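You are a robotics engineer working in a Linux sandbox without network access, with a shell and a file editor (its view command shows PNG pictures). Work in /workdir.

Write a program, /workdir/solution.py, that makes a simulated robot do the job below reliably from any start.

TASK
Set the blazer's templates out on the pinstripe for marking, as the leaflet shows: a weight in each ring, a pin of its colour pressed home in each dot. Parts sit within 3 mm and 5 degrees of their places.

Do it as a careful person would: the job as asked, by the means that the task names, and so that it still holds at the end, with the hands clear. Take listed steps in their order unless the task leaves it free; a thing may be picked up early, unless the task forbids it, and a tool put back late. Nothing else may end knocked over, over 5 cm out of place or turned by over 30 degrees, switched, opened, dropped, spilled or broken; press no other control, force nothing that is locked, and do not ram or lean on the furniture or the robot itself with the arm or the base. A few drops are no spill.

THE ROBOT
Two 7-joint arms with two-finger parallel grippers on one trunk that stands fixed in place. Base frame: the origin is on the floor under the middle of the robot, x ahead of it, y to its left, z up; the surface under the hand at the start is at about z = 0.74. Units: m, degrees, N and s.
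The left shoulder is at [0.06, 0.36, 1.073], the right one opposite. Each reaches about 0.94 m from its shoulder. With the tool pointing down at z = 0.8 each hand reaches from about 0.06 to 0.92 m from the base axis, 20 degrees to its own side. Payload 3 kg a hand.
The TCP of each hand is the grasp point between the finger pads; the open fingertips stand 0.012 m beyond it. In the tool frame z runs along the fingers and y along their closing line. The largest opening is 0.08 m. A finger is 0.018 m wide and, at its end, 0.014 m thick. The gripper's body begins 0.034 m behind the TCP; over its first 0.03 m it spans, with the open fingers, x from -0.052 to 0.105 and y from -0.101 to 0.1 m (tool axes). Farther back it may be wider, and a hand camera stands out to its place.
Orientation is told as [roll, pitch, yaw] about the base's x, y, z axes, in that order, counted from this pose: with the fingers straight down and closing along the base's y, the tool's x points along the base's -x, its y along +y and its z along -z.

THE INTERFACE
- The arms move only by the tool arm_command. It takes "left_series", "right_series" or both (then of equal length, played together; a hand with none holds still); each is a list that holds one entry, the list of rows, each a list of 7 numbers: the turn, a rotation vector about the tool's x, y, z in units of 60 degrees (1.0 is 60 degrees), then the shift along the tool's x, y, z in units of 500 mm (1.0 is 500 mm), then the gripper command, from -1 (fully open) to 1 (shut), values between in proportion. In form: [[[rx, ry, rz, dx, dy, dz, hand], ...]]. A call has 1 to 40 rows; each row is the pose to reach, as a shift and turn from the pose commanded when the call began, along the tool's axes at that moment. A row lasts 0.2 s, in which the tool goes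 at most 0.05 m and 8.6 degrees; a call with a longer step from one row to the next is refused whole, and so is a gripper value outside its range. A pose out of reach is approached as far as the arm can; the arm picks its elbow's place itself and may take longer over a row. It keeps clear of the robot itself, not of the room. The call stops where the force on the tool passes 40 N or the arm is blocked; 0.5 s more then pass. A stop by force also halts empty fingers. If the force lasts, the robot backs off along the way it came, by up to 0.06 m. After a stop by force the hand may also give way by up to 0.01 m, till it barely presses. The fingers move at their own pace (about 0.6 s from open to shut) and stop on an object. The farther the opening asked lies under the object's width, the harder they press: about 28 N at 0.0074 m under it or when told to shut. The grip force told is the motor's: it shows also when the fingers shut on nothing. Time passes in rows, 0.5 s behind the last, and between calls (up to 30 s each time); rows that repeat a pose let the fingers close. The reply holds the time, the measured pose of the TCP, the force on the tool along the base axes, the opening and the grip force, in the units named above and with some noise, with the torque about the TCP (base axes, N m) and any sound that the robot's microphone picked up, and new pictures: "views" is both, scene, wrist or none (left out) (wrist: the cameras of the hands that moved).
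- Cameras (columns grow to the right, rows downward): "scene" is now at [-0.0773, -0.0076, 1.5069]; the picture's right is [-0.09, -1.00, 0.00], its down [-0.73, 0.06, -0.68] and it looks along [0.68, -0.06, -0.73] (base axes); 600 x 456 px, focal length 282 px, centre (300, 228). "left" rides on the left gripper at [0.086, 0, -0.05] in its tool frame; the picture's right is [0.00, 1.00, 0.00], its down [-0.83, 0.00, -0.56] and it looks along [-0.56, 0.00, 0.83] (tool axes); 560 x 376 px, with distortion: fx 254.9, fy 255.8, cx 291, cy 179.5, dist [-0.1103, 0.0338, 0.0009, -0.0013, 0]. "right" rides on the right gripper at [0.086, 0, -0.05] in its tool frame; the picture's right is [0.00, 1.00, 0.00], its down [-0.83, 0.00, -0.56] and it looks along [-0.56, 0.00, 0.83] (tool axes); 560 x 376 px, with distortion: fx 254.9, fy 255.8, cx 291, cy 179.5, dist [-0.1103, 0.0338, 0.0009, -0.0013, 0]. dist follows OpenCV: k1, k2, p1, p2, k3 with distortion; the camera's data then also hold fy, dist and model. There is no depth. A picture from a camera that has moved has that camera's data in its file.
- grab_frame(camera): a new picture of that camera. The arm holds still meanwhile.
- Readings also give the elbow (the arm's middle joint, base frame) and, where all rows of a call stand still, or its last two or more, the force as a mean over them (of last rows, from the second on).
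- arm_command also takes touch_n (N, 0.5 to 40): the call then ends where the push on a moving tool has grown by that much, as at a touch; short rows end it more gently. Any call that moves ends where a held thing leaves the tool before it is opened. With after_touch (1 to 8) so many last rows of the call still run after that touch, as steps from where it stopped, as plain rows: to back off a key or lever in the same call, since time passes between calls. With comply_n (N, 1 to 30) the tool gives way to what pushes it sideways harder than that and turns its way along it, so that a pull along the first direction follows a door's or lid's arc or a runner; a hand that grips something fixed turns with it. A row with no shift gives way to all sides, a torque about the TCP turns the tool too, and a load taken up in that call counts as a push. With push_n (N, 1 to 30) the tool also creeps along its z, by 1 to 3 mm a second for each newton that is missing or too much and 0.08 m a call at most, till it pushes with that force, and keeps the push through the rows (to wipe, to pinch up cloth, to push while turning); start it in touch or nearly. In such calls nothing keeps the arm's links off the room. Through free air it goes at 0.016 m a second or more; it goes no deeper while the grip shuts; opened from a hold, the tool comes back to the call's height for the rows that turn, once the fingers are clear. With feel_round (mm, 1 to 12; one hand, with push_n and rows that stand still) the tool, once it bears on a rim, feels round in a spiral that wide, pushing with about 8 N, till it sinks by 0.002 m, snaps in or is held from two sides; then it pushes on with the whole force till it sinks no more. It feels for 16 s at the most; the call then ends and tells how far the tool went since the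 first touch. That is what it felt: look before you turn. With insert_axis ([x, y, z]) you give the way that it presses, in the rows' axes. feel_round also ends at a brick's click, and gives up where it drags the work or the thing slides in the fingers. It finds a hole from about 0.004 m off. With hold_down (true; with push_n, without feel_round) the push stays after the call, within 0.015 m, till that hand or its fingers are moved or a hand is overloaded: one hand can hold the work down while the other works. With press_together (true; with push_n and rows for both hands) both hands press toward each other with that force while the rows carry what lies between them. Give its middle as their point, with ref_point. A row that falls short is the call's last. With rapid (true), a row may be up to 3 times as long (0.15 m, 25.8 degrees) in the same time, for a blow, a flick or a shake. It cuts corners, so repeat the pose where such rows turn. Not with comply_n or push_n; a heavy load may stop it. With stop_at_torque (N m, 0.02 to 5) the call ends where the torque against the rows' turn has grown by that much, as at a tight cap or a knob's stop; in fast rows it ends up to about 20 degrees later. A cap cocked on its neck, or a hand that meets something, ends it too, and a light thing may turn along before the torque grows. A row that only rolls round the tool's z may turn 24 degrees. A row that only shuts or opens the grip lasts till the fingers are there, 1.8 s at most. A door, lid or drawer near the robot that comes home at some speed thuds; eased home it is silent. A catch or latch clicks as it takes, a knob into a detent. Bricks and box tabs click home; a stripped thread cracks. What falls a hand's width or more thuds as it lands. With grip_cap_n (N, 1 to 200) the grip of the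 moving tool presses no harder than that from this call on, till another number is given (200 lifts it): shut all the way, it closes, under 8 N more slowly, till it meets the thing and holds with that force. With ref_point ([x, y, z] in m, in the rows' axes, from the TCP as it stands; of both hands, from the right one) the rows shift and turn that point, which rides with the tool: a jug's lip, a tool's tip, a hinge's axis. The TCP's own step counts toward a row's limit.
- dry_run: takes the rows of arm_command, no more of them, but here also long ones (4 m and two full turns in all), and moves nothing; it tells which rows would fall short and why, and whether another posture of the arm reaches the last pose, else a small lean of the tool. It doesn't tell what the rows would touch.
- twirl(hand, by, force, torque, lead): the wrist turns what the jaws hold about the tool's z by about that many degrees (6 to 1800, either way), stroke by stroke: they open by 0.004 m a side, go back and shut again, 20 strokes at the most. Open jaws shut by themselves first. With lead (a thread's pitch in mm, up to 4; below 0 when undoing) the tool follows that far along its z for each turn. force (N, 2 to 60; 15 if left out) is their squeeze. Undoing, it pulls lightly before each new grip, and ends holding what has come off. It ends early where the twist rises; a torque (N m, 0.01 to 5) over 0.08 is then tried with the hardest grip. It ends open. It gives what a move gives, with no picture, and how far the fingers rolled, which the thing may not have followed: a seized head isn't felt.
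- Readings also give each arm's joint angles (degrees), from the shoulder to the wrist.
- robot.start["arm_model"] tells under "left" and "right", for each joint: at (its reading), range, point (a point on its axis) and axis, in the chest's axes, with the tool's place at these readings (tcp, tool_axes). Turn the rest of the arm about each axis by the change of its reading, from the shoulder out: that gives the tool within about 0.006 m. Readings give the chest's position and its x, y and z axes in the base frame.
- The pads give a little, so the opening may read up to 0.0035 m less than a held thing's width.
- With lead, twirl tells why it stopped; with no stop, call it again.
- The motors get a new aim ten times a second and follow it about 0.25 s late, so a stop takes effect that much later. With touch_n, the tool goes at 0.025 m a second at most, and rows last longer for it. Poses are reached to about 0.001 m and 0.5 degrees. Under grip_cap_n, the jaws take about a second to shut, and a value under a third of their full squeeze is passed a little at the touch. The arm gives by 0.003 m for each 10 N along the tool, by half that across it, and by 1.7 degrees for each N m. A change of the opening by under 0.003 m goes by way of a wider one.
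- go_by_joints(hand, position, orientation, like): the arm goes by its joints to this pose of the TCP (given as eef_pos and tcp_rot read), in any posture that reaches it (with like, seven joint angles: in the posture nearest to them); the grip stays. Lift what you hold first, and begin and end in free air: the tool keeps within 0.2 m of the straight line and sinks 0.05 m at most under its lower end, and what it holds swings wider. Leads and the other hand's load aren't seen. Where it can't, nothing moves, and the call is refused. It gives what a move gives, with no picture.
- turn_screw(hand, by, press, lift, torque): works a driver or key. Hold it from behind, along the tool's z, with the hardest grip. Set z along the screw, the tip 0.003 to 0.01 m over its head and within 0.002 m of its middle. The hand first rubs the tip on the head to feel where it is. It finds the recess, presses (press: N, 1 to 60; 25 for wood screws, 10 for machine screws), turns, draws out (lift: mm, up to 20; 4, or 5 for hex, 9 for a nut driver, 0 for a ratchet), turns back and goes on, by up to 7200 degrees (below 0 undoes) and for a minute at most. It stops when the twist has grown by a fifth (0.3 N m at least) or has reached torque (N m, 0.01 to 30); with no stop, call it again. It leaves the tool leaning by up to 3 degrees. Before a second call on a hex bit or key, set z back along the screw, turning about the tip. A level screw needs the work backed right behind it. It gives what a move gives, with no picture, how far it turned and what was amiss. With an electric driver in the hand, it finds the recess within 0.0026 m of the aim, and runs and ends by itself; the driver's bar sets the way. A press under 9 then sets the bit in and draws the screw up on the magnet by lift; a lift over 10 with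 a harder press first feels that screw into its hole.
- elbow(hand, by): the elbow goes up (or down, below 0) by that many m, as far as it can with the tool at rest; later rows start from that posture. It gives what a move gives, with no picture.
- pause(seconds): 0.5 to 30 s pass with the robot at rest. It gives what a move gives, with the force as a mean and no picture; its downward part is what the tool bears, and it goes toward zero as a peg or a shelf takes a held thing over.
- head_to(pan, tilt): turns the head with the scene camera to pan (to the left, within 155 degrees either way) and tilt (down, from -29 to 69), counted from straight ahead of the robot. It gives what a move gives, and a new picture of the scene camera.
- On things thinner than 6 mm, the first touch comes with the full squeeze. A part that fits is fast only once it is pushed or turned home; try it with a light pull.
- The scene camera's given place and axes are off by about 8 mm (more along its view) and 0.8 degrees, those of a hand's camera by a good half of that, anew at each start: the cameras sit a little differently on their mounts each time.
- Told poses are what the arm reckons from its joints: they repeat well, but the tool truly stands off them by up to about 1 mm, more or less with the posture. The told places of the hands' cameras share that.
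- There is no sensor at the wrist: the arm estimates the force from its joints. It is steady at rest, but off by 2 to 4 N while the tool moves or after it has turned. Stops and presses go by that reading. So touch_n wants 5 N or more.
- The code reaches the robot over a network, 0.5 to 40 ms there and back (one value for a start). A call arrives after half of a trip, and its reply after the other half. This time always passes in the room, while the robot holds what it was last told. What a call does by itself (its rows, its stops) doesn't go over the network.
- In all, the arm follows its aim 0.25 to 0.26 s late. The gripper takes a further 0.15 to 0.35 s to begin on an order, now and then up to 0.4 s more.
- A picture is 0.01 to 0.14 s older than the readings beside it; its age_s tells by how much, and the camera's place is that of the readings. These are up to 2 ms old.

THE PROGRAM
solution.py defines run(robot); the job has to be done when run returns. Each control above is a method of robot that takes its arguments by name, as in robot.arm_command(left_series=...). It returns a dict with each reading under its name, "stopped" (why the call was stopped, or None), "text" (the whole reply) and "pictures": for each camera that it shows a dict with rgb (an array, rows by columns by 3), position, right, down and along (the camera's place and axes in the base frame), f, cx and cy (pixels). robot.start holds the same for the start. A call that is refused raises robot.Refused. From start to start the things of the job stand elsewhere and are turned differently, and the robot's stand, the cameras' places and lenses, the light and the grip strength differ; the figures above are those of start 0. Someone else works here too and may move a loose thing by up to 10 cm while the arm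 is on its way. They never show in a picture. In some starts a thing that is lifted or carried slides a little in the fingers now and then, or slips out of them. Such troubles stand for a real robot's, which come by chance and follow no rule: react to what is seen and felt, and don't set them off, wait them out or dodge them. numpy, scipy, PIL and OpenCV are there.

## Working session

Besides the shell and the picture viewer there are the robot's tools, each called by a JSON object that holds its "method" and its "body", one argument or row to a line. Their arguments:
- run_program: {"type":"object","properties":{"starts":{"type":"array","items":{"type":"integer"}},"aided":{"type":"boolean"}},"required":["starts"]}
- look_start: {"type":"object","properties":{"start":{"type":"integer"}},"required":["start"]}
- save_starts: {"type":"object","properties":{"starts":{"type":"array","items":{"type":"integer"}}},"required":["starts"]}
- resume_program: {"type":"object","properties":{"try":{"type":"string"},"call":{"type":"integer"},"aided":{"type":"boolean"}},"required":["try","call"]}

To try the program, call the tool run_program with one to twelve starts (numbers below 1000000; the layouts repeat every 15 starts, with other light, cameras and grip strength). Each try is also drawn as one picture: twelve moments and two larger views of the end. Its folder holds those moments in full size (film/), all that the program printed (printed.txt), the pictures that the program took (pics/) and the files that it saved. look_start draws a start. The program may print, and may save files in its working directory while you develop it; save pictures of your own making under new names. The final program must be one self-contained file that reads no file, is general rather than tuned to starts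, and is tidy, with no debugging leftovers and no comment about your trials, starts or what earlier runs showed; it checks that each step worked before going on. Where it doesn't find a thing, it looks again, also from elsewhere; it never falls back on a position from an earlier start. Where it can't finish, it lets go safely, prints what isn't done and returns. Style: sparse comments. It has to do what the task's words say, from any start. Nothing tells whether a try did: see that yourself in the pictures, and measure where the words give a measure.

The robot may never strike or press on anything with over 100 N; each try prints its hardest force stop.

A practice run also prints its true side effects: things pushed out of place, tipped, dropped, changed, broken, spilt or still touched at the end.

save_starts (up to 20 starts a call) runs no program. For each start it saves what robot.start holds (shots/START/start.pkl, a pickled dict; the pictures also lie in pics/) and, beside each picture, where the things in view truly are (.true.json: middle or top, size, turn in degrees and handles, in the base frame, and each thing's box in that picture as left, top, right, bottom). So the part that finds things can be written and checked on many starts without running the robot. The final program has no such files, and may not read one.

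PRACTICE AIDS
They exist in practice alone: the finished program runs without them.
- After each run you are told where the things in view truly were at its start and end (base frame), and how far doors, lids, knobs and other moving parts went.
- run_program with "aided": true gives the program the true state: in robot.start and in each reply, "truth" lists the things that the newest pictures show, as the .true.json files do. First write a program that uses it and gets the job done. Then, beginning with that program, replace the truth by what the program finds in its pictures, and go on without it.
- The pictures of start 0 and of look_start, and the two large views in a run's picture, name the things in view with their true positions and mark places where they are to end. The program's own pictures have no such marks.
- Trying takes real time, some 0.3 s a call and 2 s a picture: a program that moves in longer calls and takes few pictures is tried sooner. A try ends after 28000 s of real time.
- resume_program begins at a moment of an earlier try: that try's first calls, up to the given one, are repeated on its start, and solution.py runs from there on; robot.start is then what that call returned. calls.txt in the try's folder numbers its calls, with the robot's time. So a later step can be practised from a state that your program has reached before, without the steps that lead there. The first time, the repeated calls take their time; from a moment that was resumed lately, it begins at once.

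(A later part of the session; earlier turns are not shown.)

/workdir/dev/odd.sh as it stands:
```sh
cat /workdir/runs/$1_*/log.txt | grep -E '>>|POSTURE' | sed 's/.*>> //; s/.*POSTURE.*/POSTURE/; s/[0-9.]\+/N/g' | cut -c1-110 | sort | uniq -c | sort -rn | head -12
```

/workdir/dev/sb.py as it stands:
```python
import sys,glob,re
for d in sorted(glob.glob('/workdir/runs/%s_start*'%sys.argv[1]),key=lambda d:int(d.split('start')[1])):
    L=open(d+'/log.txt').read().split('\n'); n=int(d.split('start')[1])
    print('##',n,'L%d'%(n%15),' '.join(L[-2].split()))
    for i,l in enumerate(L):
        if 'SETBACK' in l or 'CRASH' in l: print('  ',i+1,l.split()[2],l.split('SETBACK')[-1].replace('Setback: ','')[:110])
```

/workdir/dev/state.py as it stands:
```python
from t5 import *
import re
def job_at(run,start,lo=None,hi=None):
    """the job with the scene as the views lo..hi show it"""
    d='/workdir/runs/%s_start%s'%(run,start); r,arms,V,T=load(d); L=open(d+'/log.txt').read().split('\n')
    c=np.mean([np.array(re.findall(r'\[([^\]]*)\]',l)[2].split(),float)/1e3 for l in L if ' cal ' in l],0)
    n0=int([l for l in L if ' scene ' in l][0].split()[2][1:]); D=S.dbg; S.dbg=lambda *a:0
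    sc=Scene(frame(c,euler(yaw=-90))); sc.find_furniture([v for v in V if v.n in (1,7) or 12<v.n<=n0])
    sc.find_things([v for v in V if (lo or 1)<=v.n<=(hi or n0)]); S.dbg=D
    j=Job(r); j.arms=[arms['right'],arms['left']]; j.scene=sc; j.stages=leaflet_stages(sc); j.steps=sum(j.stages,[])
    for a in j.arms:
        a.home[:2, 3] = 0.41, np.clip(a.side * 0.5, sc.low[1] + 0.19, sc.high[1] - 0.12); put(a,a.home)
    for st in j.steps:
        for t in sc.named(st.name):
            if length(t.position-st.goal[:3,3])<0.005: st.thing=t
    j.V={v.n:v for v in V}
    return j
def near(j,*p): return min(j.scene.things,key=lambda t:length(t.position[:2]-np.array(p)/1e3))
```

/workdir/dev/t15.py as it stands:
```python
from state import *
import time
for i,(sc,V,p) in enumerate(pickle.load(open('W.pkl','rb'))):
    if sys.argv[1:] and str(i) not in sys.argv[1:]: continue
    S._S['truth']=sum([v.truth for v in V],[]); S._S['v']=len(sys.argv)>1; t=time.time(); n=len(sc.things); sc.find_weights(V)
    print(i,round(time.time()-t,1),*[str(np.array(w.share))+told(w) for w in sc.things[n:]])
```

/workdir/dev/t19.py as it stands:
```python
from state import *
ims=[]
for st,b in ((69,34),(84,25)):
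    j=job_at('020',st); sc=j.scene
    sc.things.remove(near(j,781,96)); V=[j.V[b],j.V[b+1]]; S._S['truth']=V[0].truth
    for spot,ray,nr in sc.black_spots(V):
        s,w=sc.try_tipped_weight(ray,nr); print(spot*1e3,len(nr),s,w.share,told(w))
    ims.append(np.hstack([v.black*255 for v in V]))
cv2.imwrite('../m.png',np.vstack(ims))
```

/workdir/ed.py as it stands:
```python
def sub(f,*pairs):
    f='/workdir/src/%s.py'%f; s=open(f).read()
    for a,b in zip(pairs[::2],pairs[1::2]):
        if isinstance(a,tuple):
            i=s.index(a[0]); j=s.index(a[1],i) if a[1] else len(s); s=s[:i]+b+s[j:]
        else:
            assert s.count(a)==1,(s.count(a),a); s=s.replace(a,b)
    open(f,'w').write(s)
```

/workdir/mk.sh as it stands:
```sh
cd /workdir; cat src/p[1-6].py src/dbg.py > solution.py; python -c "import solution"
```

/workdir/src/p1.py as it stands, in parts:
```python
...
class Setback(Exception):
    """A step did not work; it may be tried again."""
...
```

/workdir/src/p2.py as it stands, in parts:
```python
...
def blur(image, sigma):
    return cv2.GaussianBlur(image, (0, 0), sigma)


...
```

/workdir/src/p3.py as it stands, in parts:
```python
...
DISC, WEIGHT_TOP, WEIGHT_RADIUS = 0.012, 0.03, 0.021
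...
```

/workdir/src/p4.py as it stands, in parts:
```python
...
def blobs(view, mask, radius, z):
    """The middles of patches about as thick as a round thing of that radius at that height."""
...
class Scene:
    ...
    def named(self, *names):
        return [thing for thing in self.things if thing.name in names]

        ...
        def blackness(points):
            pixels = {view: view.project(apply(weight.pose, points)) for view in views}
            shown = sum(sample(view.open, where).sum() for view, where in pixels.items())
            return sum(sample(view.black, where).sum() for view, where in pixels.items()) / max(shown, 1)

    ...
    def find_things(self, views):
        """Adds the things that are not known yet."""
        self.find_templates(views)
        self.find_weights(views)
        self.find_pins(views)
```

View /workdir/m.png

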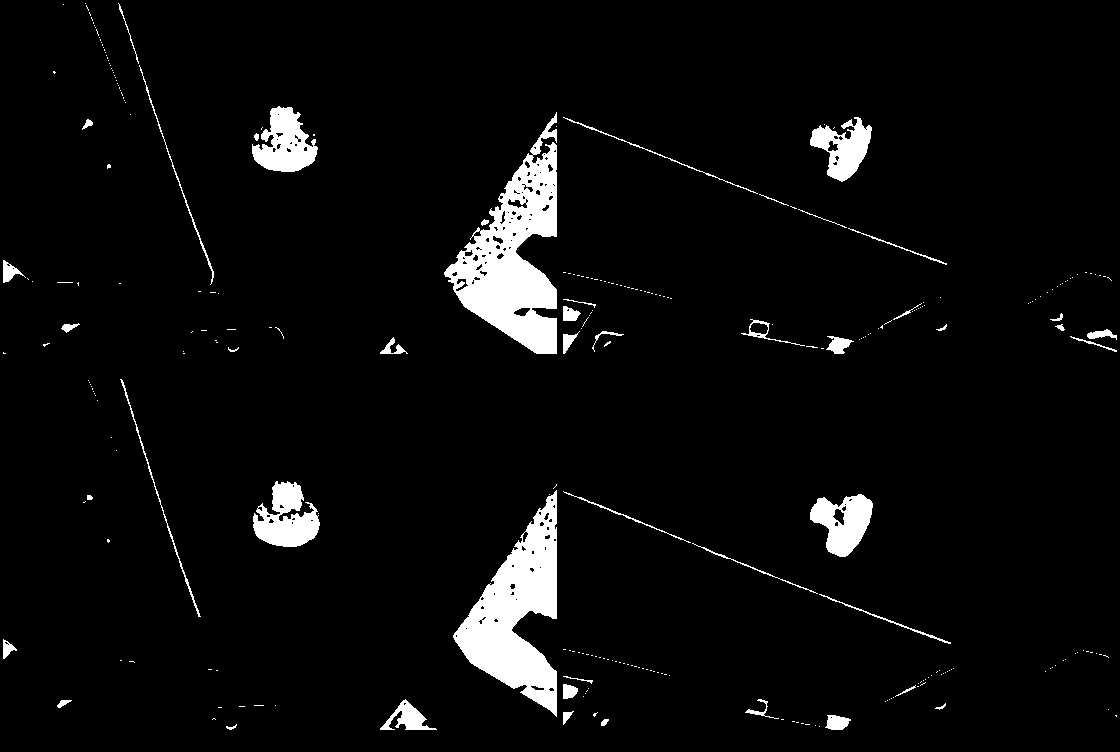

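```bash
cd /workdir; python - <<'E'
from ed import sub
sub('p4',"""            mask = cv2.morphologyEx(view.black, cv2.MORPH_OPEN, np.ones((7, 7))) > 0
            for pixel in blobs(view, mask, WEIGHT_RADIUS, self.table + DISC):""","""            mask = cv2.morphologyEx(blur(view.black, 1.5), cv2.MORPH_OPEN, np.ones((7, 7))) > 0.5
            for pixel in blobs(view, mask, 0.85 * WEIGHT_RADIUS, self.table + DISC):""",
("return share * (blackness(face) > 0.75), weight","return share * (blackness(face) > (0.6 if weight.tilted else 0.75)), weight"))
sub('p6',"""        self.scene.things.remove(thing)
        self.scene.find_things(views)

    def study""","""        count = len(self.scene.named(thing.name))
        self.scene.things.remove(thing)
        self.scene.find_things(views)
        if len(self.scene.named(thing.name)) < count:
            raise Setback(f'the {thing.label} is not where it was left')

    def study""")
sub('p5',"1.5 + ((90 - off_square) / 13) ** 2","3.5 + ((90 - off_square) / 10) ** 2")
E
sh mk.sh; cd dev; python t19.py 2>&1 | cut -c1-250; (time python t15.py) 2>&1 | tail -32 | cut -c1-170
```

```text
[ WARN:0@19.701] global loadsave.cpp:1063 imwrite_ Unsupported depth image for selected encoder is fallbacked to CV_8U.
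[412.55  -5.29 740.53] 2 0.4945486289625714 (np.float64(0.559322033898305), np.float32(0.7723118), np.float32(0.75)) @[416 -17 755] t118 ERR [ 3.   4.2 -5.6] t90
[424.81  -4.38 740.53] 2 0.18114016228998336 (np.float64(0.3793103448275862), np.float32(0.75767857), np.float32(0.73421496)) @[414 -18 758] t110 ERR [ 0.6  2.9 -2.8] t90
[409.97   4.31 739.89] 2 0.0695081561238321 (np.float64(0.1935483870967742), np.float32(0.8049314), np.float32(0.93424815)) @[417  -7 755] t94 ERR [ 5.3 14.3 -6.2] t90
[420.58  -5.77 739.89] 2 0.2948562656274591 (np.float64(0.375), np.float32(0.77756107), np.float32(0.85736483)) @[420 -11 752] t122 ERR [ 8.4 10.5 -8.8] t90
[419.66 -27.29 739.89] 2 0.15557654967600548 (np.float64(0.25), np.float32(0.75288117), np.float32(0.89342624)) @[414 -16 765] t82 ERR [1.9 5.  4.3] t90
0 5.0 [0.79 0.99 0.75]@[ 784 -209  763] t36 ERR [-0.8 -0.7 -2.5] t41
1 2.6 [0.81 0.99 0.96]@[664  -4 778] t7 ERR [ 1.6  1.4 -0.5] t16
2 3.1 [0.55 0.99 0.7 ]@[740 -42 762] t72 ERR [-3.5 -1.8 -2.5] t75
3 0.9 [0.93 0.82 0.28]@[383   6 760] t91 ERR [-0.5  0.6 -0.8] t90
4 2.2 [0.95 0.99 1.  ]@[605 -92 773] t124 ERR [ 1.1  0.4 -1.4] t127
5 0.7 [0.82 1.   1.  ]@[605 -91 773] t127 ERR [ 0.6  0.6 -1.4] t127
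6 3.0 [0.76 1.   0.85]@[735 -28 763] t34 ERR [-0.6  1.6 -2.4] t36
7 0.2 [0.91 0.96 0.64]@[846 340 755] t0 ERR [-1.1  0.4 -0. ] t0
8 3.1 [0.57 0.95 0.83]@[ 659 -136  777] t6 ERR [-0.1 -0.   0.9] t0 [0.55 0.97 1.  ]@[739 -42 762] t72 ERR [-3.8 -2.5 -2.3] t75
9 1.1 [0.67 1.   0.99]@[737 -29 763] t39 ERR [ 0.8  0.5 -1.5] t36

real	0m22.364s
user	0m22.317s
sys	0m0.216s
```

```bash
cd /workdir/dev; (time python t4.py) 2>&1 | tail -40 | cut -c1-170
```

```text
== 1 t 1 8 0.93 0.62 0.45 [-388. -553.] [437. 767.] L[ 19. 227.]-89.0 L[-713.  116.]-90.0 R[139.5 165.5]-90.0 13
   weight[0.85 0.33] e[0. 0. 0.] y0 t0/0 [0.93 0.97 0.67] []; blue[0.75 0.14] e[-0.  0.  2.] y-178 t93/90 [0.91 0.41] [0.03 1.77]
== 2 t 1 9 0.90 0.52 0.47 [-385. -553.] [431. 764.] L[  7. 227.]-91.0 L[-710.  113.]-90.0 R[140.  165.5]-90.0 13
   red[ 0.58 -0.35] e[ 1. -1.  1.] y0 t6/9 [0.57 0.97] []; red[ 0.81 -0.34] e[-0.  0.  0.] y0 t7/8 [0.76 0.96] []
== 3 t 1 7 0.93 0.61 0.44 [-385. -553.] [434. 767.] L[ -2. 218.]-90.0 L[-710.  116.]-90.0 R[140.  165.5]-90.0 13
   red[ 0.54 -0.06] e[-0. -0.  0.] y0 t10/10 [0.48 0.9 ] []; red[ 0.65 -0.11] e[ 0.  0. -0.] y0 t14/14 [0.31 0.91] []
== 4 t 1 8 0.94 0.62 0.47 [-391. -556.] [437. 776.] L[ -8. 218.]-89.0 L[-710.  119.]-91.0 R[140. 165.]-90.0 13
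   weight[0.77 0.03] e[-0. -1.  0.] y0 t0/0 [0.94 0.96 0.74] []; weight[0.88 0.15] e[-1. -1.  0.] y0 t0/0 [0.96 0.98 0.7 ] []; red[0.72 0.02] e[-1. -1.  1.] y0 t7/7 [0.41
== 5 t 1 6 0.91 0.61 0.46 [-388. -553.] [434. 776.] L[  1. 221.]-89.0 L[-674.  119.]-91.0 R[139.5 165.5]-90.0 13
   weight[0.85 0.27] e[-0.  0. -0.] y0 t0/0 [0.96 0.98 0.64] []; weight[0.74 0.33] e[-1. -0. -0.] y0 t0/0 [0.96 0.97 0.68] []
== 6 t 1 13 0.96 0.62 0.47 [-388. -553.] [434. 776.] L[ 70. 224.]-89.0 L[-713.  116.]-90.0 R[140.  165.5]-90.0 13
   weight[0.89 0.25] e[-1. -0. -0.] y0 t0/0 [0.98 0.92 0.53] []; weight[0.73 0.35] e[-0.  0. -0.] y0 t0/0 [0.96 0.95 0.66] []; red[ 0.7  -0.06] e[0. 0. 0.] y0 t0/0 [0.36 
== 7 t 1 8 0.93 0.63 0.47 [-388. -553.] [434. 770.] L[  4. 221.]-88.0 L[-710.  116.]-90.0 R[140.  165.5]-90.0 13
   weight[0.87 0.22] e[-0.  0. -0.] y0 t0/0 [0.9  1.   0.65] []; red[ 0.72 -0.17] e[1. 1. 0.] y0 t6/6 [0.24 0.97] []; blue[ 0.5  -0.26] e[-1.  1.  0.] y0 t9/9 [0.47 0.98]
== 8 t 1 7 0.93 0.61 0.46 [-388. -553.] [431. 770.] L[ -2. 218.]-90.0 L[-710.  116.]-89.0 R[140.  165.5]-90.0 13
   red[ 0.61 -0.1 ] e[-0. -0.  0.] y0 t1/0 [0.29 0.91] []; red[ 0.88 -0.33] e[ 0. -0.  0.] y1 t90/90 [1.  0.7] [0.08 0.18]; blue[ 0.69 -0.1 ] e[ 0. -0.  0.] y0 t1/0 [0.33
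== 9 t 1 7 0.94 0.38 0.47 [-385. -553.] [434. 770.] L[-50. 224.]-90.0 R[140. 165.]-90.0 13
   weight[0.78 0.36] e[ 0. -1.  0.] y0 t0/0 [0.95 0.99 0.69] []
== 10 t 1 7 0.94 0.46 0.45 [-385. -553.] [434. 770.] L[-14. 218.]-88.0 L[-713.  116.]-90.0 R[140.  165.5]-90.0 13
   blue[ 0.5  -0.21] e[ 0. -0. -0.] y-177 t88/81 [0.82 0.  ] [0.79 0.27]
== 11 t 1 8 0.92 0.64 0.46 [-385. -553.] [434. 776.] L[ -2. 218.]-90.0 L[-713.  116.]-90.0 R[140.  165.5]-90.0 13
   weight[0.88 0.31] e[ 0. -1. -0.] y0 t0/0 [0.94 0.99 0.66] []; red[ 0.52 -0.23] e[ 1. -1. -0.] y-177 t89/90 [0.96 0.39] [0.8  0.13]; blue[ 0.67 -0.06] e[-0. -1. -0.] y0
== 12 t 1 9 0.94 0.63 0.47 [-385. -553.] [434. 773.] L[ -2. 218.]-90.0 L[-713.  116.]-90.0 R[139.5 165.5]-90.0 13
   weight[0.81 0.36] e[-0.  0.  0.] y0 t0/0 [0.99 0.98 0.73] []
== 13 t 1 7 0.91 0.65 0.46 [-388. -553.] [434. 779.] L[ -2. 221.]-90.0 L[-710.  116.]-90.0 R[139.5 165.5]-90.0 13
   weight[0.76 0.25] e[-1.  1. -0.] y0 t0/0 [0.95 0.98 0.7 ] []
== 14 t 1 8 0.94 0.64 0.46 [-391. -553.] [434. 788.] L[  1. 215.]-91.0 L[-713.  119.]-90.0 R[140.5 165.5]-90.0 13
   weight[0.85 0.34] e[ 0. -1. -0.] y0 t0/0 [0.89 0.96 0.65] []; red[0.73 0.04] e[-0. -1.  1.] y-2 t93/90 [0.85 0.39] [0.35 0.42]; red[ 0.74 -0.12] e[ 0. -0. -0.] y-180 t

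real	2m9.751s
user	2m7.298s
sys	0m2.383s
```

{"method": "run_program", "body": {
  "starts": [100,101,102,103,104,105,106,107,108,109,110,111]
}}

```text
start 100: the program ran to its end; ended at 1191 s after 692 calls; force stops 0; side effects: none; picture: runs/021_start100/film.png
truly, at the start (base frame, m): collar template middle [0.548, 0.3, 0.75], turned -176.0 degrees; cloth weight middle [0.851, 0.294, 0.755], turned -155.0 degrees; flap template middle [0.584, 0.422, 0.75], turned 176.0 degrees; cloth weight middle [0.748, 0.349, 0.755], turned 99.0 degrees; cuff template middle [0.526, -0.424, 0.75], turned 114.0 degrees; cloth weight middle [0.765, 0.122, 0.755], turned 82.0 degrees; lapel template middle [0.605, -0.272, 0.75], turned 178.0 degrees; cloth weight middle [0.77, 0.003, 0.755], turned -54.0 degrees; red marking pin middle [0.742, -0.056, 0.746], turned 149.0 degrees; blue marking pin middle [0.504, -0.213, 0.747], turned -168.0 degrees; blue marking pin middle [0.644, -0.348, 0.746], turned -64.0 degrees; red marking pin middle [0.771, 0.187, 0.746], turned -34.0 degrees; red marking pin middle [0.744, 0.062, 0.746], turned -19.0 degrees; large button back middle [0.625, 0.535, 0.747], turned 90.0 degrees; small button back middle [0.55, 0.54, 0.747], turned 164.0 degrees; large satin button shell middle [0.53, 0.625, 0.745], turned 90.0 degrees
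truly, at the end (base frame, m): collar template middle [0.662, 0.099, 0.768], turned -90.0 degrees; cloth weight middle [0.562, 0.164, 0.776], turned -169.0 degrees; flap template middle [0.662, -0.101, 0.768], turned -89.0 degrees; cloth weight middle [0.559, -0.133, 0.776], turned 99.0 degrees; cuff template middle [0.558, 0.125, 0.768], turned -90.0 degrees; cloth weight middle [0.661, 0.051, 0.776], turned 128.0 degrees; lapel template middle [0.559, -0.074, 0.768], turned -90.0 degrees; cloth weight middle [0.66, -0.137, 0.776], turned -54.0 degrees; red marking pin middle [0.54, -0.009, 0.765], turned 0.0 degrees; blue marking pin middle [0.652, -0.056, 0.765], turned 151.0 degrees; blue marking pin middle [0.562, 0.079, 0.765], turned -177.0 degrees; red marking pin middle [0.666, 0.15, 0.765], turned -32.0 degrees; red marking pin middle [0.544, -0.048, 0.765], turned -180.0 degrees; small button back middle [0.55, 0.54, 0.747], turned 164.0 degrees; large satin button shell middle [0.53, 0.625, 0.745], turned 90.0 degrees; large button back middle [0.625, 0.535, 0.747], turned 90.0 degrees
All templates, pins and weights are in place.

start 101: the program ran to its end; ended at 1256 s after 729 calls; force stops 0; side effects: none; picture: runs/021_start101/film.png
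truly, at the start (base frame, m): collar template middle [0.615, 0.294, 0.75], turned 1.0 degrees; cloth weight middle [0.879, 0.312, 0.755], turned -15.0 degrees; flap template middle [0.576, 0.395, 0.75], turned -180.0 degrees; cloth weight middle [0.78, 0.303, 0.755], turned -171.0 degrees; cuff template middle [0.573, -0.423, 0.75], turned 36.0 degrees; cloth weight middle [0.788, 0.195, 0.755], turned 91.0 degrees; lapel template middle [0.561, -0.277, 0.75], turned 176.0 degrees; cloth weight middle [0.77, 0.052, 0.755], turned 82.0 degrees; red marking pin middle [0.73, -0.118, 0.746], turned 27.0 degrees; blue marking pin middle [0.706, -0.25, 0.746], turned -144.0 degrees; blue marking pin middle [0.671, -0.06, 0.765], turned -117.0 degrees; red marking pin middle [0.708, -0.316, 0.746], turned -158.0 degrees; red marking pin middle [0.516, -0.227, 0.746], turned -96.0 degrees; large button back middle [0.625, 0.535, 0.747], turned 90.0 degrees; small button back middle [0.55, 0.54, 0.747], turned 164.0 degrees
truly, at the end (base frame, m): collar template middle [0.662, 0.098, 0.768], turned -90.0 degrees; cloth weight middle [0.562, 0.164, 0.776], turned -33.0 degrees; flap template middle [0.662, -0.102, 0.768], turned -90.0 degrees; cloth weight middle [0.558, -0.133, 0.776], turned 159.0 degrees; cuff template middle [0.559, 0.124, 0.768], turned -90.0 degrees; cloth weight middle [0.661, 0.052, 0.776], turned 47.0 degrees; lapel template middle [0.559, -0.074, 0.768], turned -90.0 degrees; cloth weight middle [0.66, -0.137, 0.776], turned 22.0 degrees; red marking pin middle [0.544, -0.048, 0.765], turned 165.0 degrees; blue marking pin middle [0.652, -0.056, 0.765], turned -120.0 degrees; blue marking pin middle [0.562, 0.079, 0.765], turned 62.0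 degrees; red marking pin middle [0.54, -0.009, 0.765], turned 163.0 degrees; red marking pin middle [0.666, 0.15, 0.765], turned -15.0 degrees; small button back middle [0.55, 0.54, 0.747], turned 164.0 degrees; large satin button shell middle [0.53, 0.625, 0.745], turned 90.0 degrees; large button back middle [0.625, 0.535, 0.747], turned 90.0 degrees
All templates, pins and weights are in place.

start 102: the program ran to its end; ended at 1260 s after 705 calls; force stops 0; side effects: none; picture: runs/021_start102/film.png
truly, at the start (base frame, m): collar template middle [0.501, 0.321, 0.75], turned -14.0 degrees; cloth weight middle [0.811, 0.362, 0.755], turned 167.0 degrees; flap template middle [0.675, 0.449, 0.75], turned 170.0 degrees; cloth weight middle [0.767, 0.059, 0.755], turned -62.0 degrees; cuff template middle [0.49, -0.428, 0.75], turned -78.0 degrees; cloth weight middle [0.753, 0.166, 0.755], turned -7.0 degrees; lapel template middle [0.617, -0.273, 0.75], turned 179.0 degrees; cloth weight middle [0.855, 0.291, 0.755], turned -52.0 degrees; red marking pin middle [0.773, 0.259, 0.746], turned -34.0 degrees; blue marking pin middle [0.587, -0.371, 0.746], turned -35.0 degrees; blue marking pin middle [0.777, -0.349, 0.746], turned 37.0 degrees; red marking pin middle [0.827, -0.249, 0.746], turned -120.0 degrees; red marking pin middle [0.799, -0.018, 0.746], turned 6.0 degrees
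truly, at the end (base frame, m): collar template middle [0.662, 0.098, 0.768], turned -90.0 degrees; cloth weight middle [0.562, 0.164, 0.776], turned 107.0 degrees; flap template middle [0.662, -0.102, 0.768], turned -90.0 degrees; cloth weight middle [0.659, -0.136, 0.776], turned -122.0 degrees; cuff template middle [0.558, 0.124, 0.768], turned -90.0 degrees; cloth weight middle [0.661, 0.052, 0.776], turned -37.0 degrees; lapel template middle [0.559, -0.075, 0.768], turned -90.0 degrees; cloth weight middle [0.558, -0.133, 0.776], turned -52.0 degrees; red marking pin middle [0.666, 0.15, 0.765], turned 180.0 degrees; blue marking pin middle [0.562, 0.079, 0.765], turned 0.0 degrees; blue marking pin middle [0.652, -0.056, 0.765], turned 166.0 degrees; red marking pin middle [0.544, -0.048, 0.765], turned 165.0 degrees; red marking pin middle [0.54, -0.009, 0.765], turned -30.0 degrees; small button back middle [0.55, 0.54, 0.747], turned 164.0 degrees; large satin button shell middle [0.53, 0.625, 0.745], turned 90.0 degrees; large button back middle [0.625, 0.535, 0.747], turned 90.0 degrees
All templates, pins and weights are in place.

start 103: the program ran to its end; ended at 1082 s after 613 calls; force stops 0; side effects: none; picture: runs/021_start103/film.png
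truly, at the start (base frame, m): collar template middle [0.537, 0.237, 0.75], turned -174.0 degrees; cloth weight middle [0.785, 0.173, 0.755], turned -123.0 degrees; flap template middle [0.675, 0.357, 0.75], turned 5.0 degrees; cloth weight middle [0.763, 0.252, 0.755], turned -51.0 degrees; cuff template middle [0.775, -0.541, 0.75], turned 180.0 degrees; cloth weight middle [0.783, 0.087, 0.755], turned 10.0 degrees; lapel template middle [0.609, -0.38, 0.75], turned -179.0 degrees; cloth weight middle [0.782, -0.069, 0.755], turned -49.0 degrees; red marking pin middle [0.767, 0.0, 0.746], turned 143.0 degrees; blue marking pin middle [0.633, -0.483, 0.746], turned -110.0 degrees; blue marking pin middle [0.716, -0.458, 0.746], turned 161.0 degrees; red marking pin middle [0.864, -0.341, 0.746], turned -78.0 degrees; red marking pin middle [0.447, -0.423, 0.746], turned -109.0 degrees; large button back middle [0.625, 0.435, 0.747], turned 90.0 degrees; small button back middle [0.55, 0.44, 0.747], turned 164.0 degrees; leaflet middle [0.924, -0.085, 0.873], turned -90.0 degrees
truly, at the end (base frame, m): collar template middle [0.662, -0.002, 0.768], turned -90.0 degrees; cloth weight middle [0.557, -0.232, 0.776], turned -153.0 degrees; flap template middle [0.662, -0.202, 0.768], turned -90.0 degrees; cloth weight middle [0.562, 0.064, 0.776], turned -111.0 degrees; cuff template middle [0.558, 0.026, 0.768], turned -90.0 degrees; cloth weight middle [0.661, -0.047, 0.776], turned -34.0 degrees; lapel template middle [0.559, -0.174, 0.768], turned -90.0 degrees; cloth weight middle [0.66, -0.236, 0.776], turned -108.0 degrees; red marking pin middle [0.666, 0.05, 0.765], turned -120.0 degrees; blue marking pin middle [0.562, -0.021, 0.765], turned -178.0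 degrees; blue marking pin middle [0.652, -0.156, 0.765], turned 166.0 degrees; red marking pin middle [0.544, -0.148, 0.765], turned -30.0 degrees; red marking pin middle [0.54, -0.109, 0.765], turned -180.0 degrees; large satin button shell middle [0.53, 0.525, 0.745], turned 90.0 degrees; small satin button shell middle [0.527, 0.665, 0.745], turned 90.0 degrees; large button back middle [0.625, 0.435, 0.747], turned 90.0 degrees
All templates, pins and weights are in place.

start 104: the program ran to its end; ended at 1182 s after 680 calls; force stops 0; side effects: none; picture: runs/021_start104/film.png
truly, at the start (base frame, m): collar template middle [0.614, 0.3, 0.75], turned 2.0 degrees; cloth weight middle [0.414, 0.388, 0.755], turned -88.0 degrees; flap template middle [0.705, 0.445, 0.75], turned -163.0 degrees; cloth weight middle [0.765, 0.223, 0.755], turned 94.0 degrees; cuff template middle [0.614, -0.429, 0.75], turned 178.0 degrees; cloth weight middle [0.847, 0.34, 0.755], turned -101.0 degrees; lapel template middle [0.44, -0.231, 0.75], turned -20.0 degrees; cloth weight middle [0.776, 0.077, 0.755], turned 102.0 degrees; red marking pin middle [0.739, -0.118, 0.746], turned -86.0 degrees; blue marking pin middle [0.775, -0.269, 0.746], turned -127.0 degrees; blue marking pin middle [0.473, -0.381, 0.746], turned -59.0 degrees; red marking pin middle [0.729, 0.038, 0.746], turned 160.0 degrees; red marking pin middle [0.744, -0.418, 0.746], turned 156.0 degrees; small button back middle [0.55, 0.54, 0.747], turned 164.0 degrees
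truly, at the end (base frame, m): collar template middle [0.662, 0.098, 0.768], turned -90.0 degrees; cloth weight middle [0.558, -0.133, 0.776], turned -118.0 degrees; flap template middle [0.662, -0.101, 0.768], turned -90.0 degrees; cloth weight middle [0.661, 0.052, 0.776], turned 48.0 degrees; cuff template middle [0.558, 0.125, 0.768], turned -90.0 degrees; cloth weight middle [0.561, 0.164, 0.776], turned -131.0 degrees; lapel template middle [0.559, -0.075, 0.768], turned -90.0 degrees; cloth weight middle [0.659, -0.136, 0.776], turned 42.0 degrees; red marking pin middle [0.54, -0.009, 0.765], turned 90.0 degrees; blue marking pin middle [0.652, -0.056, 0.765], turned 26.0 degrees; blue marking pin middle [0.562, 0.079, 0.765], turned 14.0 degrees; red marking pin middle [0.666, 0.15, 0.765], turned -150.0 degrees; red marking pin middle [0.544, -0.048, 0.765], turned -168.0 degrees; small button back middle [0.55, 0.54, 0.747], turned 164.0 degrees; large satin button shell middle [0.53, 0.625, 0.745], turned 90.0 degrees; large button back middle [0.625, 0.535, 0.747], turned 90.0 degrees
All templates, pins and weights are in place.

start 105: the program ran to its end; ended at 1525 s after 865 calls; force stops 0; side effects: none; picture: runs/021_start105/film.png
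truly, at the start (base frame, m): collar template middle [0.545, 0.252, 0.75], turned 12.0 degrees; cloth weight middle [0.761, 0.213, 0.755], turned -3.0 degrees; flap template middle [0.55, 0.377, 0.75], turned 178.0 degrees; cloth weight middle [0.872, 0.273, 0.755], turned -30.0 degrees; cuff template middle [0.453, -0.472, 0.75], turned 177.0 degrees; cloth weight middle [0.769, 0.101, 0.755], turned 5.0 degrees; lapel template middle [0.556, -0.358, 0.75], turned 175.0 degrees; cloth weight middle [0.78, 0.01, 0.755], turned 90.0 degrees; red marking pin middle [0.731, -0.231, 0.746], turned -170.0 degrees; blue marking pin middle [0.727, -0.433, 0.746], turned 178.0 degrees; blue marking pin middle [0.748, -0.157, 0.746], turned -148.0 degrees; red marking pin middle [0.8, -0.073, 0.746], turned 11.0 degrees; red marking pin middle [0.81, -0.377, 0.746], turned 112.0 degrees
truly, at the end (base frame, m): collar template middle [0.662, 0.049, 0.768], turned -90.0 degrees; cloth weight middle [0.562, 0.114, 0.776], turned -86.0 degrees; flap template middle [0.662, -0.152, 0.768], turned -90.0 degrees; cloth weight middle [0.558, -0.182, 0.776], turned 7.0 degrees; cuff template middle [0.558, 0.074, 0.768], turned -89.0 degrees; cloth weight middle [0.661, 0.002, 0.776], turned -25.0 degrees; lapel template middle [0.559, -0.124, 0.768], turned -90.0 degrees; cloth weight middle [0.66, -0.186, 0.776], turned 49.0 degrees; red marking pin middle [0.54, -0.059, 0.765], turned 180.0 degrees; blue marking pin middle [0.652, -0.106, 0.765], turned -133.0 degrees; blue marking pin middle [0.562, 0.029, 0.765], turned 151.0 degrees; red marking pin middle [0.666, 0.1, 0.765], turned -150.0 degrees; red marking pin middle [0.544, -0.098, 0.765], turned -167.0 degrees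; large satin button shell middle [0.53, 0.575, 0.745], turned 90.0 degrees; large button back middle [0.625, 0.485, 0.747], turned 90.0 degrees; small satin button shell middle [0.527, 0.715, 0.745], turned 90.0 degrees
All templates, pins and weights are in place.

start 106: the program ran to its end; ended at 1218 s after 696 calls; force stops 0; side effects: none; picture: runs/021_start106/film.png
truly, at the start (base frame, m): collar template middle [0.615, 0.301, 0.75], turned 0.0 degrees; cloth weight middle [0.759, 0.285, 0.755], turned 94.0 degrees; flap template middle [0.552, 0.439, 0.75], turned -161.0 degrees; cloth weight middle [0.787, 0.214, 0.755], turned 111.0 degrees; cuff template middle [0.504, -0.446, 0.75], turned 176.0 degrees; cloth weight middle [0.849, 0.326, 0.755], turned -84.0 degrees; lapel template middle [0.508, -0.279, 0.75], turned 154.0 degrees; cloth weight middle [0.771, 0.022, 0.755], turned -150.0 degrees; red marking pin middle [0.656, -0.253, 0.746], turned 46.0 degrees; blue marking pin middle [0.75, 0.139, 0.746], turned -20.0 degrees; blue marking pin middle [0.805, -0.125, 0.746], turned 29.0 degrees; red marking pin middle [0.795, 0.112, 0.746], turned -18.0 degrees; red marking pin middle [0.772, -0.305, 0.746], turned -179.0 degrees; small button back middle [0.55, 0.54, 0.747], turned 164.0 degrees; large button back middle [0.625, 0.535, 0.747], turned 90.0 degrees
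truly, at the end (base frame, m): collar template middle [0.662, 0.098, 0.768], turned -90.0 degrees; cloth weight middle [0.558, -0.133, 0.776], turned 64.0 degrees; flap template middle [0.662, -0.101, 0.768], turned -90.0 degrees; cloth weight middle [0.661, 0.052, 0.776], turned 112.0 degrees; cuff template middle [0.558, 0.125, 0.768], turned -90.0 degrees; cloth weight middle [0.562, 0.164, 0.776], turned -114.0 degrees; lapel template middle [0.558, -0.074, 0.768], turned -90.0 degrees; cloth weight middle [0.659, -0.137, 0.776], turned 150.0 degrees; red marking pin middle [0.544, -0.048, 0.765], turned 178.0 degrees; blue marking pin middle [0.562, 0.079, 0.765], turned 46.0 degrees; blue marking pin middle [0.652, -0.056, 0.765], turned 3.0 degrees; red marking pin middle [0.54, -0.009, 0.765], turned 120.0 degrees; red marking pin middle [0.666, 0.15, 0.765], turned -153.0 degrees; small button back middle [0.55, 0.54, 0.747], turned 164.0 degrees; large satin button shell middle [0.53, 0.625, 0.745], turned 90.0 degrees; large button back middle [0.625, 0.535, 0.747], turned 90.0 degrees
All templates, pins and weights are in place.

start 107: the program ran to its end; ended at 1161 s after 668 calls; force stops 0; side effects: none; picture: runs/021_start107/film.png
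truly, at the start (base frame, m): collar template middle [0.631, 0.144, 0.75], turned 9.0 degrees; cloth weight middle [0.893, 0.128, 0.755], turned -172.0 degrees; flap template middle [0.542, 0.281, 0.75], turned -150.0 degrees; cloth weight middle [0.849, 0.264, 0.755], turned -149.0 degrees; cuff template middle [0.751, -0.566, 0.75], turned 137.0 degrees; cloth weight middle [0.806, -0.07, 0.755], turned 91.0 degrees; lapel template middle [0.641, -0.42, 0.75], turned 177.0 degrees; cloth weight middle [0.825, -0.144, 0.755], turned -122.0 degrees; red marking pin middle [0.806, -0.343, 0.764], turned 95.0 degrees; blue marking pin middle [0.819, -0.453, 0.746], turned 89.0 degrees; blue marking pin middle [0.898, -0.426, 0.746], turned -153.0 degrees; red marking pin middle [0.792, -0.208, 0.746], turned -178.0 degrees; red marking pin middle [0.581, -0.348, 0.761], turned -103.0 degrees
truly, at the end (base frame, m): collar template middle [0.712, -0.051, 0.768], turned -90.0 degrees; cloth weight middle [0.607, -0.283, 0.776], turned 162.0 degrees; flap template middle [0.713, -0.251, 0.768], turned -90.0 degrees; cloth weight middle [0.612, 0.014, 0.776], turned -148.0 degrees; cuff template middle [0.608, -0.024, 0.768], turned -90.0 degrees; cloth weight middle [0.711, -0.098, 0.776], turned 121.0 degrees; lapel template middle [0.609, -0.224, 0.768], turned -90.0 degrees; cloth weight middle [0.709, -0.286, 0.776], turned 174.0 degrees; red marking pin middle [0.594, -0.198, 0.765], turned 54.0 degrees; blue marking pin middle [0.702, -0.206, 0.765], turned -30.0 degrees; blue marking pin middle [0.612, -0.071, 0.765], turned 163.0 degrees; red marking pin middle [0.716, 0.0, 0.765], turned 180.0 degrees; red marking pin middle [0.59, -0.159, 0.765], turned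 -104.0 degrees; large satin button shell middle [0.58, 0.475, 0.745], turned 90.0 degrees; small satin button shell middle [0.577, 0.615, 0.745], turned 90.0 degrees; small button back middle [0.6, 0.39, 0.747], turned 164.0 degrees
All templates, pins and weights are in place.

start 108: the program ran to its end; ended at 1294 s after 730 calls; force stops 0; side effects: none; picture: runs/021_start108/film.png
truly, at the start (base frame, m): collar template middle [0.636, 0.254, 0.75], turned -2.0 degrees; cloth weight middle [0.793, 0.231, 0.755], turned 111.0 degrees; flap template middle [0.665, 0.369, 0.75], turned 169.0 degrees; cloth weight middle [0.784, 0.115, 0.755], turned 31.0 degrees; cuff template middle [0.546, -0.453, 0.75], turned -175.0 degrees; cloth weight middle [0.82, 0.321, 0.755], turned 129.0 degrees; lapel template middle [0.618, -0.323, 0.75], turned 179.0 degrees; cloth weight middle [0.777, 0.001, 0.755], turned 16.0 degrees; red marking pin middle [0.734, 0.143, 0.746], turned -9.0 degrees; blue marking pin middle [0.765, 0.057, 0.746], turned -62.0 degrees; blue marking pin middle [0.825, -0.368, 0.746], turned -60.0 degrees; red marking pin middle [0.544, -0.056, 0.764], turned 155.0 degrees; red marking pin middle [0.647, -0.106, 0.764], turned -108.0 degrees; small button back middle [0.55, 0.49, 0.747], turned 164.0 degrees; large button back middle [0.625, 0.485, 0.747], turned 90.0 degrees; large satin button shell middle [0.53, 0.575, 0.745], turned 90.0 degrees
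truly, at the end (base frame, m): collar template middle [0.662, 0.048, 0.768], turned -90.0 degrees; cloth weight middle [0.559, -0.183, 0.776], turned 81.0 degrees; flap template middle [0.662, -0.151, 0.768], turned -90.0 degrees; cloth weight middle [0.661, 0.002, 0.776], turned -14.0 degrees; cuff template middle [0.558, 0.075, 0.768], turned -90.0 degrees; cloth weight middle [0.562, 0.114, 0.776], turned 70.0 degrees; lapel template middle [0.559, -0.125, 0.768], turned -90.0 degrees; cloth weight middle [0.66, -0.186, 0.776], turned -29.0 degrees; red marking pin middle [0.544, -0.098, 0.765], turned 150.0 degrees; blue marking pin middle [0.562, 0.029, 0.765], turned -29.0 degrees; blue marking pin middle [0.652, -0.106, 0.765], turned 148.0 degrees; red marking pin middle [0.54, -0.059, 0.765], turned -30.0 degrees; red marking pin middle [0.666, 0.1, 0.765], turned 75.0 degrees; small button back middle [0.55, 0.49, 0.747], turned 164.0 degrees; large satin button shell middle [0.53, 0.575, 0.745], turned 90.0 degrees; small button back middle [0.525, 0.645, 0.747], turned -159.0 degrees
All templates, pins and weights are in place.

start 109: the program ran to its end; ended at 1441 s after 791 calls; force stops 0; side effects: none; picture: runs/021_start109/film.png
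truly, at the start (base frame, m): collar template middle [0.719, 0.177, 0.75], turned -5.0 degrees; cloth weight middle [0.878, 0.15, 0.755], turned 143.0 degrees; flap template middle [0.644, 0.305, 0.75], turned -172.0 degrees; cloth weight middle [0.825, 0.285, 0.755], turned 40.0 degrees; cuff template middle [0.56, -0.578, 0.75], turned -143.0 degrees; cloth weight middle [0.77, 0.032, 0.755], turned 78.0 degrees; lapel template middle [0.618, -0.423, 0.75], turned 179.0 degrees; cloth weight middle [0.758, -0.123, 0.755], turned 32.0 degrees; red marking pin middle [0.723, 0.022, 0.762], turned 56.0 degrees; blue marking pin middle [0.773, -0.047, 0.746], turned -5.0 degrees; blue marking pin middle [0.864, -0.448, 0.746], turned 176.0 degrees; red marking pin middle [0.728, -0.325, 0.746], turned 174.0 degrees; red marking pin middle [0.889, -0.395, 0.746], turned 78.0 degrees; leaflet middle [0.92, -0.124, 0.873], turned -89.0 degrees; large button back middle [0.625, 0.385, 0.747], turned 90.0 degrees; small button back middle [0.55, 0.39, 0.747], turned 164.0 degrees
truly, at the end (base frame, m): collar template middle [0.662, -0.051, 0.768], turned -90.0 degrees; cloth weight middle [0.562, 0.014, 0.776], turned 129.0 degrees; flap template middle [0.662, -0.252, 0.768], turned -90.0 degrees; cloth weight middle [0.661, -0.098, 0.776], turned 43.0 degrees; cuff template middle [0.558, -0.025, 0.768], turned -90.0 degrees; cloth weight middle [0.558, -0.283, 0.776], turned 74.0 degrees; lapel template middle [0.559, -0.225, 0.768], turned -90.0 degrees; cloth weight middle [0.659, -0.287, 0.776], turned -28.0 degrees; red marking pin middle [0.666, 0.0, 0.765], turned 55.0 degrees; blue marking pin middle [0.652, -0.206, 0.765], turned -31.0 degrees; blue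 marking pin middle [0.562, -0.071, 0.765], turned 150.0 degrees; red marking pin middle [0.54, -0.159, 0.765], turned 0.0 degrees; red marking pin middle [0.544, -0.198, 0.765], turned 90.0 degrees; large satin button shell middle [0.53, 0.475, 0.745], turned 90.0 degrees; small button back middle [0.525, 0.545, 0.747], turned -159.0 degrees; small satin button shell middle [0.527, 0.615, 0.745], turned 90.0 degrees
All templates, pins and weights are in place.

start 110: the program ran to its end; ended at 1220 s after 690 calls; force stops 0; side effects: none; picture: runs/021_start110/film.png
truly, at the start (base frame, m): collar template middle [0.576, 0.234, 0.75], turned -4.0 degrees; cloth weight middle [0.73, 0.247, 0.755], turned 135.0 degrees; flap template middle [0.589, 0.39, 0.75], turned -21.0 degrees; cloth weight middle [0.78, 0.078, 0.755], turned -54.0 degrees; cuff template middle [0.555, -0.491, 0.75], turned 37.0 degrees; cloth weight middle [0.743, 0.332, 0.755], turned 5.0 degrees; lapel template middle [0.574, -0.341, 0.75], turned -180.0 degrees; cloth weight middle [0.854, 0.273, 0.755], turned 49.0 degrees; red marking pin middle [0.731, -0.323, 0.746], turned 60.0 degrees; blue marking pin middle [0.735, -0.392, 0.746], turned -96.0 degrees; blue marking pin middle [0.777, -0.463, 0.746], turned 162.0 degrees; red marking pin middle [0.795, -0.034, 0.746], turned 25.0 degrees; red marking pin middle [0.738, -0.202, 0.746], turned 58.0 degrees; large button back middle [0.625, 0.485, 0.747], turned 90.0 degrees; small button back middle [0.55, 0.49, 0.747], turned 164.0 degrees; leaflet middle [0.924, -0.035, 0.873], turned -90.0 degrees
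truly, at the end (base frame, m): collar template middle [0.662, 0.048, 0.768], turned -90.0 degrees; cloth weight middle [0.661, 0.001, 0.776], turned 90.0 degrees; flap template middle [0.662, -0.152, 0.768], turned -90.0 degrees; cloth weight middle [0.659, -0.187, 0.776], turned -114.0 degrees; cuff template middle [0.558, 0.075, 0.768], turned -90.0 degrees; cloth weight middle [0.558, -0.183, 0.776], turned -24.0 degrees; lapel template middle [0.559, -0.124, 0.768], turned -90.0 degrees; cloth weight middle [0.562, 0.114, 0.776], turned 19.0 degrees; red marking pin middle [0.544, -0.098, 0.765], turned -164.0 degrees; blue marking pin middle [0.652, -0.106, 0.765], turned 168.0 degrees; blue marking pin middle [0.562, 0.029, 0.765], turned -177.0 degrees; red marking pin middle [0.666, 0.1, 0.765], turned -151.0 degrees; red marking pin middle [0.54, -0.059, 0.765], turned 165.0 degrees; large satin button shell middle [0.53, 0.575, 0.745], turned 90.0 degrees; small button back middle [0.525, 0.645, 0.747], turned -159.0 degrees; large button back middle [0.625, 0.485, 0.747], turned 90.0 degrees
All templates, pins and weights are in place.

start 111: the program ran to its end; ended at 1064 s after 616 calls; force stops 0; side effects: none; picture: runs/021_start111/film.png
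truly, at the start (base frame, m): collar template middle [0.614, 0.25, 0.75], turned 2.0 degrees; cloth weight middle [0.769, 0.202, 0.755], turned -136.0 degrees; flap template middle [0.474, 0.381, 0.75], turned -168.0 degrees; cloth weight middle [0.732, 0.345, 0.755], turned -167.0 degrees; cuff template middle [0.577, -0.425, 0.75], turned -2.0 degrees; cloth weight middle [0.891, 0.248, 0.755], turned -35.0 degrees; lapel template middle [0.616, -0.313, 0.75], turned -176.0 degrees; cloth weight middle [0.78, -0.006, 0.755], turned -61.0 degrees; red marking pin middle [0.702, -0.063, 0.765], turned -117.0 degrees; blue marking pin middle [0.713, -0.435, 0.746], turned 58.0 degrees; blue marking pin middle [0.581, -0.537, 0.746], turned 44.0 degrees; red marking pin middle [0.747, 0.003, 0.746], turned 10.0 degrees; red marking pin middle [0.764, -0.396, 0.746], turned 10.0 degrees
truly, at the end (base frame, m): collar template middle [0.662, 0.049, 0.768], turned -90.0 degrees; cloth weight middle [0.661, 0.002, 0.776], turned 180.0 degrees; flap template middle [0.662, -0.152, 0.768], turned -90.0 degrees; cloth weight middle [0.558, -0.182, 0.776], turned -137.0 degrees; cuff template middle [0.557, 0.075, 0.768], turned -90.0 degrees; cloth weight middle [0.562, 0.114, 0.776], turned -94.0 degrees; lapel template middle [0.559, -0.124, 0.768], turned -90.0 degrees; cloth weight middle [0.659, -0.185, 0.776], turned -106.0 degrees; red marking pin middle [0.54, -0.059, 0.765], turned -73.0 degrees; blue marking pin middle [0.652, -0.106, 0.765], turned 166.0 degrees; blue marking pin middle [0.562, 0.029, 0.765], turned 0.0 degrees; red marking pin middle [0.666, 0.1, 0.765], turned 90.0 degrees; red marking pin middle [0.544, -0.098, 0.765], turned 179.0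 degrees; large satin button shell middle [0.53, 0.575, 0.745], turned 90.0 degrees; large button back middle [0.625, 0.485, 0.747], turned 90.0 degrees; small satin button shell middle [0.527, 0.715, 0.745], turned 90.0 degrees
All templates, pins and weights are in place.
```

```bash
cd /workdir; python dev/sb.py 021 | cut -c1-220; sh dev/odd.sh 021 | cut -c1-200 | head -40; grep -h cpu runs/021_*/log.txt | awk '{print $NF}' | tr '\n' ' '
```

```text
## 100 L10 1191 c692 v132 cpu 63
## 101 L11 1256 c729 v164 cpu 67
   44 v41  the cuff template slipped out.
   58 v63  the blue pin is no longer where it was.
   98 v96  the right arm was stopped: stopped in row 22 (right hand): the held thing left the tool; the commanded pose i
## 102 L12 1260 c705 v135 cpu 60
## 103 L13 1082 c613 v121 cpu 52
## 104 L14 1182 c680 v142 cpu 67
   12 v21  the flap template is no longer where it was.
## 105 L0 1525 c865 v184 cpu 80
   14 v21  the left arm was stopped: stopped in row 9 (left hand): the held thing left the tool; the commanded pose is n
   67 v65  the right arm was stopped: stopped in row 25 (right hand): the held thing left the tool; the commanded pose i
   167 v140  the left arm was stopped: stopped in row 13 (left hand): the held thing left the tool; the commanded pose is 
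   184 v158  the left arm was stopped: stopped in row 1 (left hand): the held thing left the tool; the commanded pose is n
## 106 L1 1218 c696 v142 cpu 61
   92 v76  the red pin is no longer where it was.
## 107 L2 1161 c668 v140 cpu 62
   72 v66  the blue pin is no longer where it was.
## 108 L3 1294 c730 v147 cpu 61
   64 v56  the left arm was stopped: stopped in row 4 (left hand): the held thing left the tool; the commanded pose is n
## 109 L4 1441 c791 v157 cpu 74
   119 v91  the fingers missed the red pin.
   159 v123  the weight slipped out.
## 110 L5 1220 c690 v139 cpu 58
   36 v36  the cuff template is no longer where it was.
## 111 L6 1064 c616 v122 cpu 53
     60 heard: snap
      7 POSTURE
      5 stopped in row N (left hand): the held thing left the tool; the commanded pose is now the measured one
      3 stopped in row N (right hand): the held thing left the tool; the commanded pose is now the measured one
      2 stopped in row N (right hand): the force on the tool changed by as much as was asked; the commanded pose now l
      1 heard: thud
63 67 60 52 67 80 61 62 61 74 58 53 
```

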